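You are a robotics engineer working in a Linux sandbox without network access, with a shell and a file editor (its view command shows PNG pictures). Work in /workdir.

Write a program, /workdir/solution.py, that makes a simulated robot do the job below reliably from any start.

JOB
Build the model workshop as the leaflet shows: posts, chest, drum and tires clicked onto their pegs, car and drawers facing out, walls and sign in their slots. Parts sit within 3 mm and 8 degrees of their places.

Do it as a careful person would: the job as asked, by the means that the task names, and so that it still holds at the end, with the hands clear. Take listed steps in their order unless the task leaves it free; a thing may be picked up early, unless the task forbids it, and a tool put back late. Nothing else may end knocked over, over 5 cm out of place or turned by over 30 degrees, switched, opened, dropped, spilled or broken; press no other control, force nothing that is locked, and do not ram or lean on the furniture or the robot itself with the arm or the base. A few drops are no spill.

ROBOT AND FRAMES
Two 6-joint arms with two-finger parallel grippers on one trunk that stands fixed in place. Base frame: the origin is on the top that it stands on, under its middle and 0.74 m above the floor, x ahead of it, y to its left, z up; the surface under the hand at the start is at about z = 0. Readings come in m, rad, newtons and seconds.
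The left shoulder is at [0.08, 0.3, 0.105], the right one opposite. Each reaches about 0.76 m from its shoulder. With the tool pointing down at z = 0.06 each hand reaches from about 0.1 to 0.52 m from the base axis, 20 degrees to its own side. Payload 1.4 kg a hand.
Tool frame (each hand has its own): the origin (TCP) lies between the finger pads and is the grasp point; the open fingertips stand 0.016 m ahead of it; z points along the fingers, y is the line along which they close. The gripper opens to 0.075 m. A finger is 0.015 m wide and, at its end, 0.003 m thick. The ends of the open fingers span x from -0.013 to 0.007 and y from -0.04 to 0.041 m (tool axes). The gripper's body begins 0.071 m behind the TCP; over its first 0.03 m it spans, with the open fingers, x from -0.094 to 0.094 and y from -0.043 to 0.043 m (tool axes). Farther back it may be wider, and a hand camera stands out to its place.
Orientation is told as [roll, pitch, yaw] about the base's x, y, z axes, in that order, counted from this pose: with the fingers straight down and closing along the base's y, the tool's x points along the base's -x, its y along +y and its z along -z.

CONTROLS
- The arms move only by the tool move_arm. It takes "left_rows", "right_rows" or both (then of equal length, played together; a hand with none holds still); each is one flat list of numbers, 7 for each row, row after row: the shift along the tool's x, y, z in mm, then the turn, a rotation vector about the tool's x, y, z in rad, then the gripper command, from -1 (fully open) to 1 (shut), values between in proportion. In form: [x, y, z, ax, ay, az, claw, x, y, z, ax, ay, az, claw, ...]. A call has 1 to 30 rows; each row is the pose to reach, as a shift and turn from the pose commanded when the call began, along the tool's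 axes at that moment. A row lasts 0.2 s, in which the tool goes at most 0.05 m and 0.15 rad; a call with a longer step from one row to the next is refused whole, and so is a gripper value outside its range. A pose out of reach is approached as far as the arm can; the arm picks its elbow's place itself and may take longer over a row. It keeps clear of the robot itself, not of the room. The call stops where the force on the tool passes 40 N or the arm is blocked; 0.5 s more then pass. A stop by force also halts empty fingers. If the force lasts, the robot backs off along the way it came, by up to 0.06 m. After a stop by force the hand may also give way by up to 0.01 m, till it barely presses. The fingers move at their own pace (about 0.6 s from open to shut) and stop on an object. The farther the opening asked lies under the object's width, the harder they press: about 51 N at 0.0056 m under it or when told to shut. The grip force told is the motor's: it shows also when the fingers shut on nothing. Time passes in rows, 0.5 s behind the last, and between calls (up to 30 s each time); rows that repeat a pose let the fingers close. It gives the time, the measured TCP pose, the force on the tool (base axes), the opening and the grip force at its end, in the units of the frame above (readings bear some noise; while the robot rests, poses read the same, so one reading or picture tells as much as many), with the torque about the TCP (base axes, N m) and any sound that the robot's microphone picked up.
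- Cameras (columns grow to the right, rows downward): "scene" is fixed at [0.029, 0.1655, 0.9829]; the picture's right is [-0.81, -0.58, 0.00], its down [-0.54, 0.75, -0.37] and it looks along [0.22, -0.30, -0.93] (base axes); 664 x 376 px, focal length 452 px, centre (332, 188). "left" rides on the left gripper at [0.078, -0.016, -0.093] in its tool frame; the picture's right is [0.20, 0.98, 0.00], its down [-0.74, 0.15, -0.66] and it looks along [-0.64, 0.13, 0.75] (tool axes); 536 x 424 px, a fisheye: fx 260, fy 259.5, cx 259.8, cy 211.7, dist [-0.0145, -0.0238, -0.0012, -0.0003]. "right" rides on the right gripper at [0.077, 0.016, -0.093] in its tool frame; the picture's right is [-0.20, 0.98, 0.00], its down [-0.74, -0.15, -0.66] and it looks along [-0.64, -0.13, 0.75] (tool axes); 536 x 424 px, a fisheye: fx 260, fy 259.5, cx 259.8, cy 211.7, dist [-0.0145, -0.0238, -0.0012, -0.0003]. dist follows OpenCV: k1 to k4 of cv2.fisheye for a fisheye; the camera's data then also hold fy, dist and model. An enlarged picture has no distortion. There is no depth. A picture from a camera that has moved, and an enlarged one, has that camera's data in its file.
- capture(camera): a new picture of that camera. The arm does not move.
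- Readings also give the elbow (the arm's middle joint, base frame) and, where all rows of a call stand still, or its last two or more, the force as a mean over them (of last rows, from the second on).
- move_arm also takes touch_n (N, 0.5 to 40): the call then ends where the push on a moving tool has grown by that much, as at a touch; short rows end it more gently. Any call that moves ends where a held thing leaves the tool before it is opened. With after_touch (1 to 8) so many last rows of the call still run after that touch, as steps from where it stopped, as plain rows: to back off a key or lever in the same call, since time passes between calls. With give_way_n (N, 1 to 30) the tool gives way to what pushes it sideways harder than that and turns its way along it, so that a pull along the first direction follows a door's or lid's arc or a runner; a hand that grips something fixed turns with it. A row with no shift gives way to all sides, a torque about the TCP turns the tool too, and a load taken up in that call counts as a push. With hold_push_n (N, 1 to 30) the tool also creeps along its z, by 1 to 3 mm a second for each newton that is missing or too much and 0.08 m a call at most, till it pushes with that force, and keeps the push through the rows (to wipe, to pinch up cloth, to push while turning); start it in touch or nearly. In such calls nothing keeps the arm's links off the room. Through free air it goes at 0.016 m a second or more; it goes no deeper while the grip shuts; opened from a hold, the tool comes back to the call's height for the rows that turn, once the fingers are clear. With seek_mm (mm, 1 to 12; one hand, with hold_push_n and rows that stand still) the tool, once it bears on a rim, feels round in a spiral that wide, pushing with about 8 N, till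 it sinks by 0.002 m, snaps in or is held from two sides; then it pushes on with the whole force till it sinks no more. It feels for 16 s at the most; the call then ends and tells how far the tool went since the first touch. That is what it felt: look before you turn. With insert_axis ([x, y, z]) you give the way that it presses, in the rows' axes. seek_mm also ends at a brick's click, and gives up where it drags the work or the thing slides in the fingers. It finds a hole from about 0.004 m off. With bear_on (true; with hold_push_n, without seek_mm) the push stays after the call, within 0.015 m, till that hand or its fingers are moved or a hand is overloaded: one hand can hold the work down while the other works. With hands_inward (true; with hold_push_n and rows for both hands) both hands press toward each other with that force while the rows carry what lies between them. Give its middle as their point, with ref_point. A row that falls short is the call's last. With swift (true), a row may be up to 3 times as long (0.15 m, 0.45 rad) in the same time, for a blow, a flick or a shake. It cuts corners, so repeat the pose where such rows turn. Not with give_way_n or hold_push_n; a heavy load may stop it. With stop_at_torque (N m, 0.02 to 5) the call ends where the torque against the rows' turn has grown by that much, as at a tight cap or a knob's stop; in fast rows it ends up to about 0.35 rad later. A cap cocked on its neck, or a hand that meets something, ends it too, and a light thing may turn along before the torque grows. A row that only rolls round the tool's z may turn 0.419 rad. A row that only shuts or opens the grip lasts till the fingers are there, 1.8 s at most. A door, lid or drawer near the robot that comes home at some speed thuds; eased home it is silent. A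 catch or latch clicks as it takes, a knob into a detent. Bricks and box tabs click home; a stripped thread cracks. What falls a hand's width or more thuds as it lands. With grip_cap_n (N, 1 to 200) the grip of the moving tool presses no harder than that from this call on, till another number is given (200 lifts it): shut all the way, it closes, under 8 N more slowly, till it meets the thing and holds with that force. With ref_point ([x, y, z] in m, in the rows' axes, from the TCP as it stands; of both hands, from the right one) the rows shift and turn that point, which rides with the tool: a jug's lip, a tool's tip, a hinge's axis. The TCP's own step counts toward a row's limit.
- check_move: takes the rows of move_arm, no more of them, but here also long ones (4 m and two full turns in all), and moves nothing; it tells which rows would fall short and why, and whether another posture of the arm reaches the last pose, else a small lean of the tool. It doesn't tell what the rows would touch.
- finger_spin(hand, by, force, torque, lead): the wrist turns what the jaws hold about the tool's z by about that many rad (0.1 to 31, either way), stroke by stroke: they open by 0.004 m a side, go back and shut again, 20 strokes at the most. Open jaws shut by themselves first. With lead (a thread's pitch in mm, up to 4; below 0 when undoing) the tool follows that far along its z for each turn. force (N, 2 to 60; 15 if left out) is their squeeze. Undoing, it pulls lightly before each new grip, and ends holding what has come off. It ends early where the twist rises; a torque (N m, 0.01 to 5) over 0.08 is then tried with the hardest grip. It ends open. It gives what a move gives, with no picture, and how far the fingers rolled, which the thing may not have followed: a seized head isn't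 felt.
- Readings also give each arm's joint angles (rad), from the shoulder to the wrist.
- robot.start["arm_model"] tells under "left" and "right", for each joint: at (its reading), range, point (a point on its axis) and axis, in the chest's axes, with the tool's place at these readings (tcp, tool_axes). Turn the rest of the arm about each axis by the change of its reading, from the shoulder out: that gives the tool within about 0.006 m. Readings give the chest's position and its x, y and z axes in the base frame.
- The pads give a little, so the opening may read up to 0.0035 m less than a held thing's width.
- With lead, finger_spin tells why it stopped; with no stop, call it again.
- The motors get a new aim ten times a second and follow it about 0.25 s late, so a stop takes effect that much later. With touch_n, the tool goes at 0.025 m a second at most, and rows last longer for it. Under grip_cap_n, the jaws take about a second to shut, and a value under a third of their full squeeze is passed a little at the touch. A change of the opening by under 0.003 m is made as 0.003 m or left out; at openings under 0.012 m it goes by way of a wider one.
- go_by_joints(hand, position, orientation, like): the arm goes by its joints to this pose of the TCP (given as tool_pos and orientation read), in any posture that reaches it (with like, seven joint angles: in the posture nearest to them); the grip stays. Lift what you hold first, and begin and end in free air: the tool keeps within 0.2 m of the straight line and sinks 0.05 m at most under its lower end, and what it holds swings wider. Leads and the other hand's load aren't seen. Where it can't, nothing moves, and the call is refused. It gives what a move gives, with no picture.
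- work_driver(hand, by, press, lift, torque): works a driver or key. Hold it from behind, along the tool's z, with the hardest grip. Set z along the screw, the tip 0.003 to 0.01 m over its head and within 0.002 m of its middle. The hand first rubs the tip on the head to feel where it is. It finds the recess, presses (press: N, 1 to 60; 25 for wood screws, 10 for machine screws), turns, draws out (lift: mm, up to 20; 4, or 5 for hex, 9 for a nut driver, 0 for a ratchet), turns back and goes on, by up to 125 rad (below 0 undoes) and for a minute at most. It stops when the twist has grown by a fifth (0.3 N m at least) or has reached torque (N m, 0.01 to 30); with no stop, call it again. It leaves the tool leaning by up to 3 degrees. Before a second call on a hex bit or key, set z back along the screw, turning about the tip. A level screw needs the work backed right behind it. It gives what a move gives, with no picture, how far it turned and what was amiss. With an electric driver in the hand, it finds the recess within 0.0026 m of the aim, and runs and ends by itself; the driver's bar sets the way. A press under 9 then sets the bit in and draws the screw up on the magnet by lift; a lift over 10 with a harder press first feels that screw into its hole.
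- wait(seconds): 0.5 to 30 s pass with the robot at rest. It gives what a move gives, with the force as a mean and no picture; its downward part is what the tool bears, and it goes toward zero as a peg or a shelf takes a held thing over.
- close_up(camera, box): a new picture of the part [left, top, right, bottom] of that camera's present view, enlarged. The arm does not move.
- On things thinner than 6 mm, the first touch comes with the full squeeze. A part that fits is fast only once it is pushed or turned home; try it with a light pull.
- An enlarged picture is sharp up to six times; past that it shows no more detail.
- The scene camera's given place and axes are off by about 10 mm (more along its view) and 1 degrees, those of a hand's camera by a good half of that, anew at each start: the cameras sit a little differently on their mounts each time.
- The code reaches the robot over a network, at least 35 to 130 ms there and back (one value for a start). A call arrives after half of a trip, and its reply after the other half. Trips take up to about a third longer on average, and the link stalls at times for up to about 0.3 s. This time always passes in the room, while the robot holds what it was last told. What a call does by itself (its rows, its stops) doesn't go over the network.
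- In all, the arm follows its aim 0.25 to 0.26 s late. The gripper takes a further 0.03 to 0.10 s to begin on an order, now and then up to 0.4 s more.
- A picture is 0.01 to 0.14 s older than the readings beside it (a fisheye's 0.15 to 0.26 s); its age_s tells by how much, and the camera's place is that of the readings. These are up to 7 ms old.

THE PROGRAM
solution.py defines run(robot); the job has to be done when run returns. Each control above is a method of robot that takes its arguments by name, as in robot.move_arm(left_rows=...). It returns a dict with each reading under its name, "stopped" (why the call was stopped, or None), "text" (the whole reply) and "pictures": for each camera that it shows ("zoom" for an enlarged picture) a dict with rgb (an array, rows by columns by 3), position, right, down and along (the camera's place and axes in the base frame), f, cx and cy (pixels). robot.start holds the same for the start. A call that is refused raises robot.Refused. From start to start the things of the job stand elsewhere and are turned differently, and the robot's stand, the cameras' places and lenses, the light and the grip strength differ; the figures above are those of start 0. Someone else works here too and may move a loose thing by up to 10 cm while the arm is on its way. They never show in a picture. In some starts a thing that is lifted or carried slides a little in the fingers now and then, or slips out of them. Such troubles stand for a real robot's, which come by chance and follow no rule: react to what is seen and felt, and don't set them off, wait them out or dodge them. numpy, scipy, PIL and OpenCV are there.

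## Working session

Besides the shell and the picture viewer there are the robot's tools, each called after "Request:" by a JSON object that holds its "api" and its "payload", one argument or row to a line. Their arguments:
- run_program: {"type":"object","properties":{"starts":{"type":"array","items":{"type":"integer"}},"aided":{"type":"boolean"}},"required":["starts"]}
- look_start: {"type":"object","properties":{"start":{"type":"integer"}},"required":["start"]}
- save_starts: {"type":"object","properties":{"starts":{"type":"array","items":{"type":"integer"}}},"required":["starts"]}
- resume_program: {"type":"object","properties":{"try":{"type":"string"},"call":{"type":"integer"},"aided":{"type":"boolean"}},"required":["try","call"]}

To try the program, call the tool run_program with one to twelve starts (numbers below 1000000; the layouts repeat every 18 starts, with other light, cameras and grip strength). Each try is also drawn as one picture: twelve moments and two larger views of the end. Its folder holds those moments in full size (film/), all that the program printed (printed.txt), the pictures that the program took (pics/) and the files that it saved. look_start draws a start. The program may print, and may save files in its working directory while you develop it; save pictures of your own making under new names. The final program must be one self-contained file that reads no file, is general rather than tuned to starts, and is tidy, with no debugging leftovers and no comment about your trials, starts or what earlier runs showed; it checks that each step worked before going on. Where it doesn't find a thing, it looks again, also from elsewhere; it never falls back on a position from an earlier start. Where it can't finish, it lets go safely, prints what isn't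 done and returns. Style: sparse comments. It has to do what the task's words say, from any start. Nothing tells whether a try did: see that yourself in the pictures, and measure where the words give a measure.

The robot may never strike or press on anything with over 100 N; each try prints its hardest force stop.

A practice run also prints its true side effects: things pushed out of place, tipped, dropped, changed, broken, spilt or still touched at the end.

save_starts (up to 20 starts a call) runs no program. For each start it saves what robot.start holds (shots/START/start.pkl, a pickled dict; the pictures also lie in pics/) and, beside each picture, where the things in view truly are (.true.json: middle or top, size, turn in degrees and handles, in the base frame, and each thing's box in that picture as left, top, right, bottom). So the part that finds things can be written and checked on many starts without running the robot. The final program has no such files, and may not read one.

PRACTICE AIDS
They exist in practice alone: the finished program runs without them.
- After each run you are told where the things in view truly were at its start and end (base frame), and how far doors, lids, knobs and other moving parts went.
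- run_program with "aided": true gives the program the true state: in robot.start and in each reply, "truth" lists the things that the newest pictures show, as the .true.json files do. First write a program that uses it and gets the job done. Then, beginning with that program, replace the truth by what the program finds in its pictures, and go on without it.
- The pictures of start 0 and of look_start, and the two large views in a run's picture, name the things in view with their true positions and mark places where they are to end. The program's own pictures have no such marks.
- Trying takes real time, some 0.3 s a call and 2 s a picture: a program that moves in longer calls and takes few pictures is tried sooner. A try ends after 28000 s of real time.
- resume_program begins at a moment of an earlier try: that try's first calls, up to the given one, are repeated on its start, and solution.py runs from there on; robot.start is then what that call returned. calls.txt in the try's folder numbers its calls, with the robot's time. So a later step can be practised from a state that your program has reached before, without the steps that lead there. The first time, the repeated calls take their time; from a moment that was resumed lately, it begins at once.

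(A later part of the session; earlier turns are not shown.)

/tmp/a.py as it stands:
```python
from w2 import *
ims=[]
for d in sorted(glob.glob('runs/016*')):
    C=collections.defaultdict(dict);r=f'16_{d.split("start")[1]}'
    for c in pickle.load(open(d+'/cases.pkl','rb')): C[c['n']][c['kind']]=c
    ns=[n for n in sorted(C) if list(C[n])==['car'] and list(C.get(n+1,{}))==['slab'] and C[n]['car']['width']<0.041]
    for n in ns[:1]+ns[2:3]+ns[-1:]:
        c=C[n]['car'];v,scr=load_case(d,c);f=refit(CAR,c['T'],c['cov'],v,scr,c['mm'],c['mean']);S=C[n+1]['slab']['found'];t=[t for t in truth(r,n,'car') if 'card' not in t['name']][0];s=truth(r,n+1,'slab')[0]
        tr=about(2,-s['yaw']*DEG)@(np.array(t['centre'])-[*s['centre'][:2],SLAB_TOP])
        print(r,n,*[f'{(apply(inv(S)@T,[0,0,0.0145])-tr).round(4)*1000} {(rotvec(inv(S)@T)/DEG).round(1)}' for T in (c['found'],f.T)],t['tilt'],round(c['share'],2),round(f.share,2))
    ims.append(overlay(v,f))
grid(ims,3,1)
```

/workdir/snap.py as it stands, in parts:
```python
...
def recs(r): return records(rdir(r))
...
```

View /workdir/v/a.png

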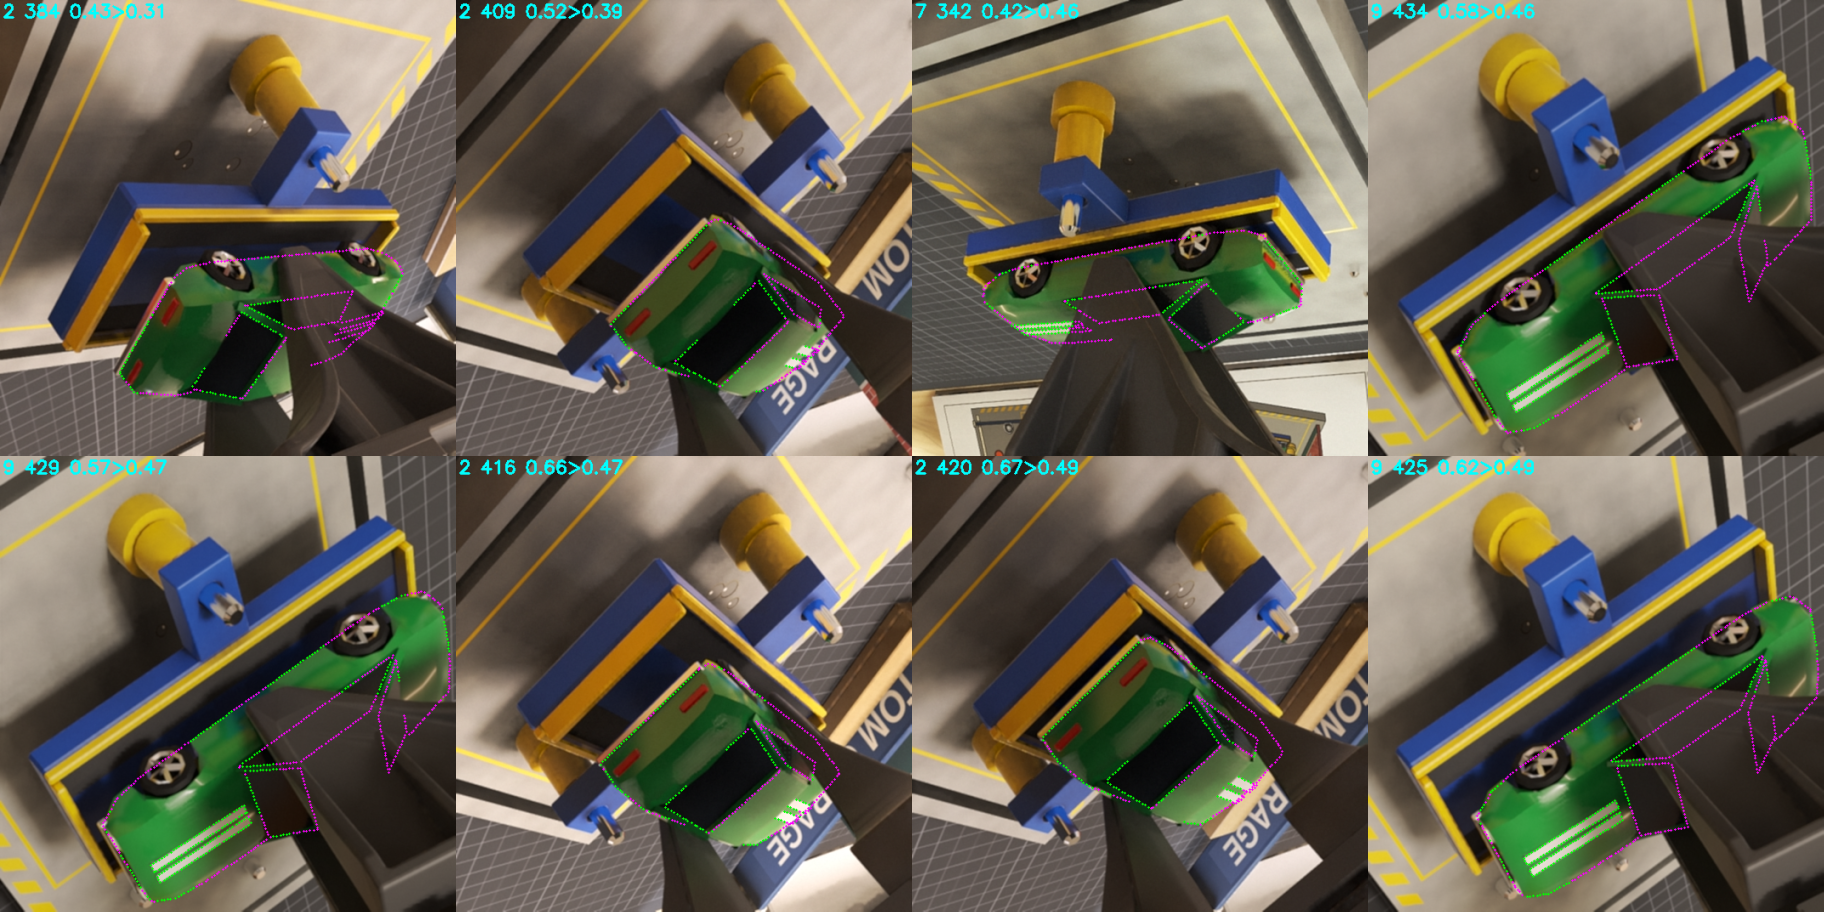

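```bash
cd /workdir && ./py -c "
from snap import *
print({t['name'] for r in recs('16_0') for t in r[2].get('truth',[])})"; tail -30 runs/016_start0/printed.txt | head -5; ls runs/016_start0 | grep -v '^o0'
```

```text
{'fuel tank', 'dashboard', 'tool chest', 'tire stack', 'pickup bed', 'lift deck', 'model workshop leaflet', 'show coupe', 'workshop sign', 'push bar', 'bucket seat', 'oil drum', 'open cab', 'long brick wall', 'lift post', 'notched brick wall', 'windshield', 'flat box leaflet', 'workshop floor slab'}
the post slipped out of the hand
the workshop is built
calls.txt
cases.pkl
film
film.png
log.txt
pics
printed.txt
rec.pkl
snaps.pkl
solution.py
```

```bash
cd /workdir && sed -i "s/truth(r,n,'car')/truth(r,n,'coupe')/" /tmp/a.py && ./py /tmp/a.py | sed -E 's/ +/ /g'
```

```text
16_0 254 [-0.7 -1.1 1.7] [-1.8 1.8 0.6] [-0. -0.3 -0.3] [-1.8 -0.1 0.2] 1 0.59 0.63
16_0 266 [-0.8 -0.9 2.5] [0.1 0. 0.3] [-0.7 -0.8 2.3] [0.1 0.1 0.3] 2 0.6 0.63
16_0 337 [-0.1 -0.6 2.2] [-0.4 1.7 1.1] [0.7 0.2 0.1] [-0.8 -0.5 0.6] 1 0.6 0.65
16_1 239 [0.5 0.4 1.6] [-0.3 0.4 0. ] [ 0.1 -0.1 0.6] [-1.6 0.8 0.5] 1 0.61 0.61
16_1 249 [-0.1 1. 1.4] [-0.1 0.2 0.1] [-0.5 0.5 0.3] [-1.2 0.7 0.4] 1 0.59 0.61
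16_1 254 [-0.4 0.5 1.4] [-0.6 0.3 0.3] [-0.5 0.3 0.9] [-1.4 0.7 0.5] 1 0.58 0.61
16_2 293 [-0. 1.5 0.7] [-2.7 0.8 0.3] [-0.4 0.1 0. ] [-1.4 1.1 0.5] 1 0.56 0.67
16_2 300 [0.3 1.7 1.2] [-0.3 0. -0.1] [-0.1 0. 0.6] [1.6 0.5 0.1] 2 0.55 0.65
16_2 418 [-0.1 -0.4 2.4] [-2. -2. -0.1] [-0.9 0.6 0.4] [-0.6 0.9 -0.1] 0 0.61 0.66
16_7 258 [ 0.4 -0.9 1.3] [-1.2 1. 0.5] [ 1.2 -0.2 -0.4] [-1.5 -1.3 -0.1] 0 0.54 0.62
16_7 265 [-0.4 -1.7 2.7] [ 0. 0.4 -0.6] [ 0.6 -0.3 0.5] [ 1.9 -2.1 -0.8] 2 0.57 0.61
16_7 340 [ 0.4 -0.7 1.7] [0.1 0.2 0.7] [ 0.8 -0.6 0.1] [-1.9 -0.1 0.2] 1 0.55 0.63
16_9 362 [-1. -1.8 2.2] [ 0.1 -0.4 -0.4] [ 0. -0.6 -0.2] [-0.5 -2.7 -0.9] 2 0.58 0.64
16_9 371 [-0.2 -1.6 2.4] [ 0.1 -0. -0.1] [-0.1 -1.5 2.2] [ 0.2 -0.1 -0.1] 2 0.59 0.6
16_9 432 [-0.1 -1.3 2.5] [0.3 1.5 0.6] [ 0.8 -0.6 -0.1] [-1.5 -0.1 -0.2] 1 0.59 0.64
```

View /workdir/v/a.png

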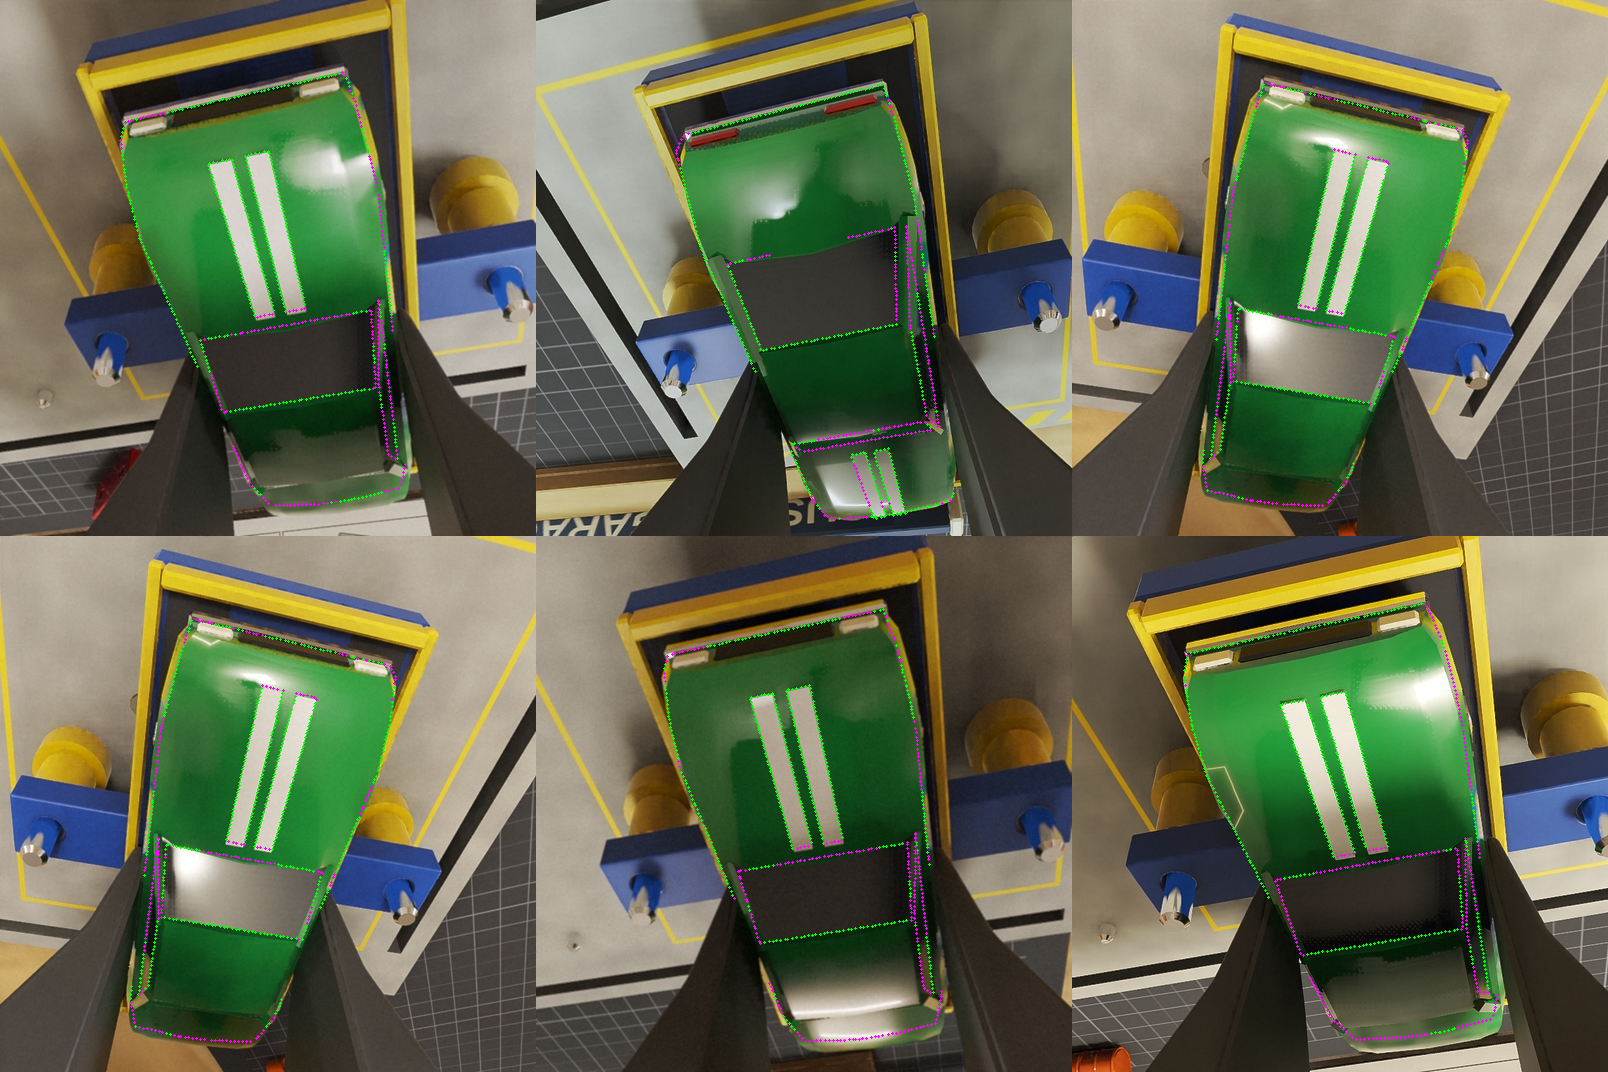

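```bash
cd /workdir && grep -l TOPHAT t4*.py /tmp/*.py; cat t43.py; cat t18.py; cat fake.py | head -40
```

```text
from bench import *
import collections
R=collections.defaultdict(list)
for run in ('14_0','14_1','14_5','14_7','14_10','14_14'):
    best={}
    for c in cases(run):
        if c['share']>=best.get((c['n'],c['kind']),c)['share']: best[c['n'],c['kind']]=c
    for c in best.values():
        k=KINDS[c['kind']]
        if k.colour and c['share']>0.45 and (c['n']<110 or k is SIGN): v=viewof(c);R[c['kind']].append(colour_share(k,c['found'],v,screens(c,v)))
for k,x in R.items(): print(k,np.sort(x).round(2))
from fake import *
import json
LOG=SHOW=lambda *a:None
import dev;dev.LOG=dev.SHOW=LOG
NAMES={'post':POST,'deck':DECK,'coupe':CAR,'chest':CHEST,'stack':TIRES,'drum':DRUM,'long':LONG_WALL,'notched':SIDE_WALL,'sign':SIGN,'slab':SLAB}
def world(st,rng):
    T={}
    for f in glob.glob(f'/workdir/shots/{st}/pics/*.true.json'):
        for x in json.load(open(f))['things']: T[x['name']+str(x['centre'])]=x
    things=[]
    for x in T.values():
        k=[v for n,v in NAMES.items() if n in x['name']]
        if not k: continue
        k=k[0];R=about(2,x['yaw']*DEG)
        if k is CAR: R=R@about(2,np.pi/2)
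        if k is SLAB: P=pose(R,x['centre'][:2]+[SLAB_TOP])
        elif k in(LONG_WALL,SIDE_WALL): P=pose(R,x['centre'][:2]+[0.0165])
        elif k is SIGN: P=pose(R,x['centre'][:2]+[x['foot_top_z'][0]])
        elif x['tilt']>45: P=k.resting(about(2,rng.uniform(0,6.3))@k.rests[1],x['centre'])
        else: P=k.resting(R,x['centre'])
        things.append(Thing(k,P,False))
    return sorted(things,key=lambda t:t.kind is not SLAB)
class Dry(Job):
    def take(s,t,m): m.arm.held=t;m.arm.index=m.index;s.out.append(f'{t.kind.name[:4]}({m.cost:.1f})') if t is not s.last else 0;s.last=t
    def insert(s,t,m): m.arm.held=None;t.put(m.goal,s.slab);s.out[-1]+=m.arm.hand[0]+f"{np.arccos(-(m.goal@t.kind.grasps[m.release])[2,2])/DEG:.0f}"
    def set_down(s,t,m): m.arm.held=None;t.put(m.goal);s.out[-1]+=m.arm.hand[0]+"'"*int(abs(wrap(m.release[1]-m.index[1],60)))+'^'*int(m.goal[2,3]>0.018)
    def hand_over(s,t,m): o=s.other(m.arm);m.arm.held=None;o.held=t;t.put(m.goal,o);o.index=m.release;s.out[-1]+=m.arm.hand[0]+'>'
    def inspect(s,*a): return True
    def withdraw(s,a): pass
def dry(st):
    c=Dry(Fake());c.things=world(st%18,np.random.default_rng(st));c.slab=c.things[0];c.out=[];c.last=None
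    W=[t for t in c.things if t.kind is LONG_WALL][0].T.copy();W[2,3]=0;c.rack=W;c.fixed=furniture(W);return c
if __name__=='__main__':
  Fake.Refused=ZeroDivisionError
  for st in map(int,sys.argv[1:]):
    c=dry(st);t0=time.time();c.build()
    print(st,len(c.things),' '.join(c.out),round(time.time()-t0),'OPEN' if c.open_steps() else '',[k.name for k,_ in c.open_steps()],flush=True)
# kinematic stand-in for the robot: checks row limits and code paths, no pictures
from dev import *
S=pickle.load(open('shots/0/start.pkl','rb'))
class Fake:
    Refused=Exception;replay=1
    def __init__(s): s.start=S;s.T={h:toolpose(S,h) for h in HANDS};s.t=0
    def move_arm(s,**k):
        for h in HANDS:
            if h+'_rows' in k:
                R=np.reshape(k[h+'_rows'],(-1,7));assert len(R)<=30,len(R)
                P=[s.T[h]]+[s.T[h]@pose(rot(r[3:6]),r[:3]*MM) for r in R]
                for a,b in zip(P,P[1:]): d=delta(a,b);assert norm(d[:3])<0.05 and norm(d[3:])<0.15,d
                s.T[h]=P[-1];s.t+=0.5+0.2*len(R)
        r=dict(S,clock=s.t)
        from scipy.spatial.transform import Rotation as Ro
        for h in HANDS: r[h+'_tool_pos']=s.T[h][:3,3];r[h+'_orientation']=Ro.from_matrix(s.T[h][:3,:3]@DOWN).as_euler('xyz')
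        return r
if __name__=='__main__':
    f=Fake();c=Cell(f);print([a.q for a in c.arms]);c.rise();print([a.q for a in c.arms])
    for arm in c.arms:
        c.park(c.other(arm));print('park',f.t,c.other(arm).T[:3,3])
        for k in range(6):
            t0=time.time();Q=arm.vantages(np.array([0.3,0,0.02]),(0.17,0.33),lambda E,Q:c.rng.random(len(Q)));t1=time.time()
            arm.travel(Q[0]);print(Q[0],arm.T[:3,3],round(f.t,1),round(t1-t0,2),round(time.time()-t1,2))
    c.calibration.slab=shift(0.3,0,0.02);print(np.sqrt(np.diag(c.calibration.doubt(arm,Q)[0])))
```

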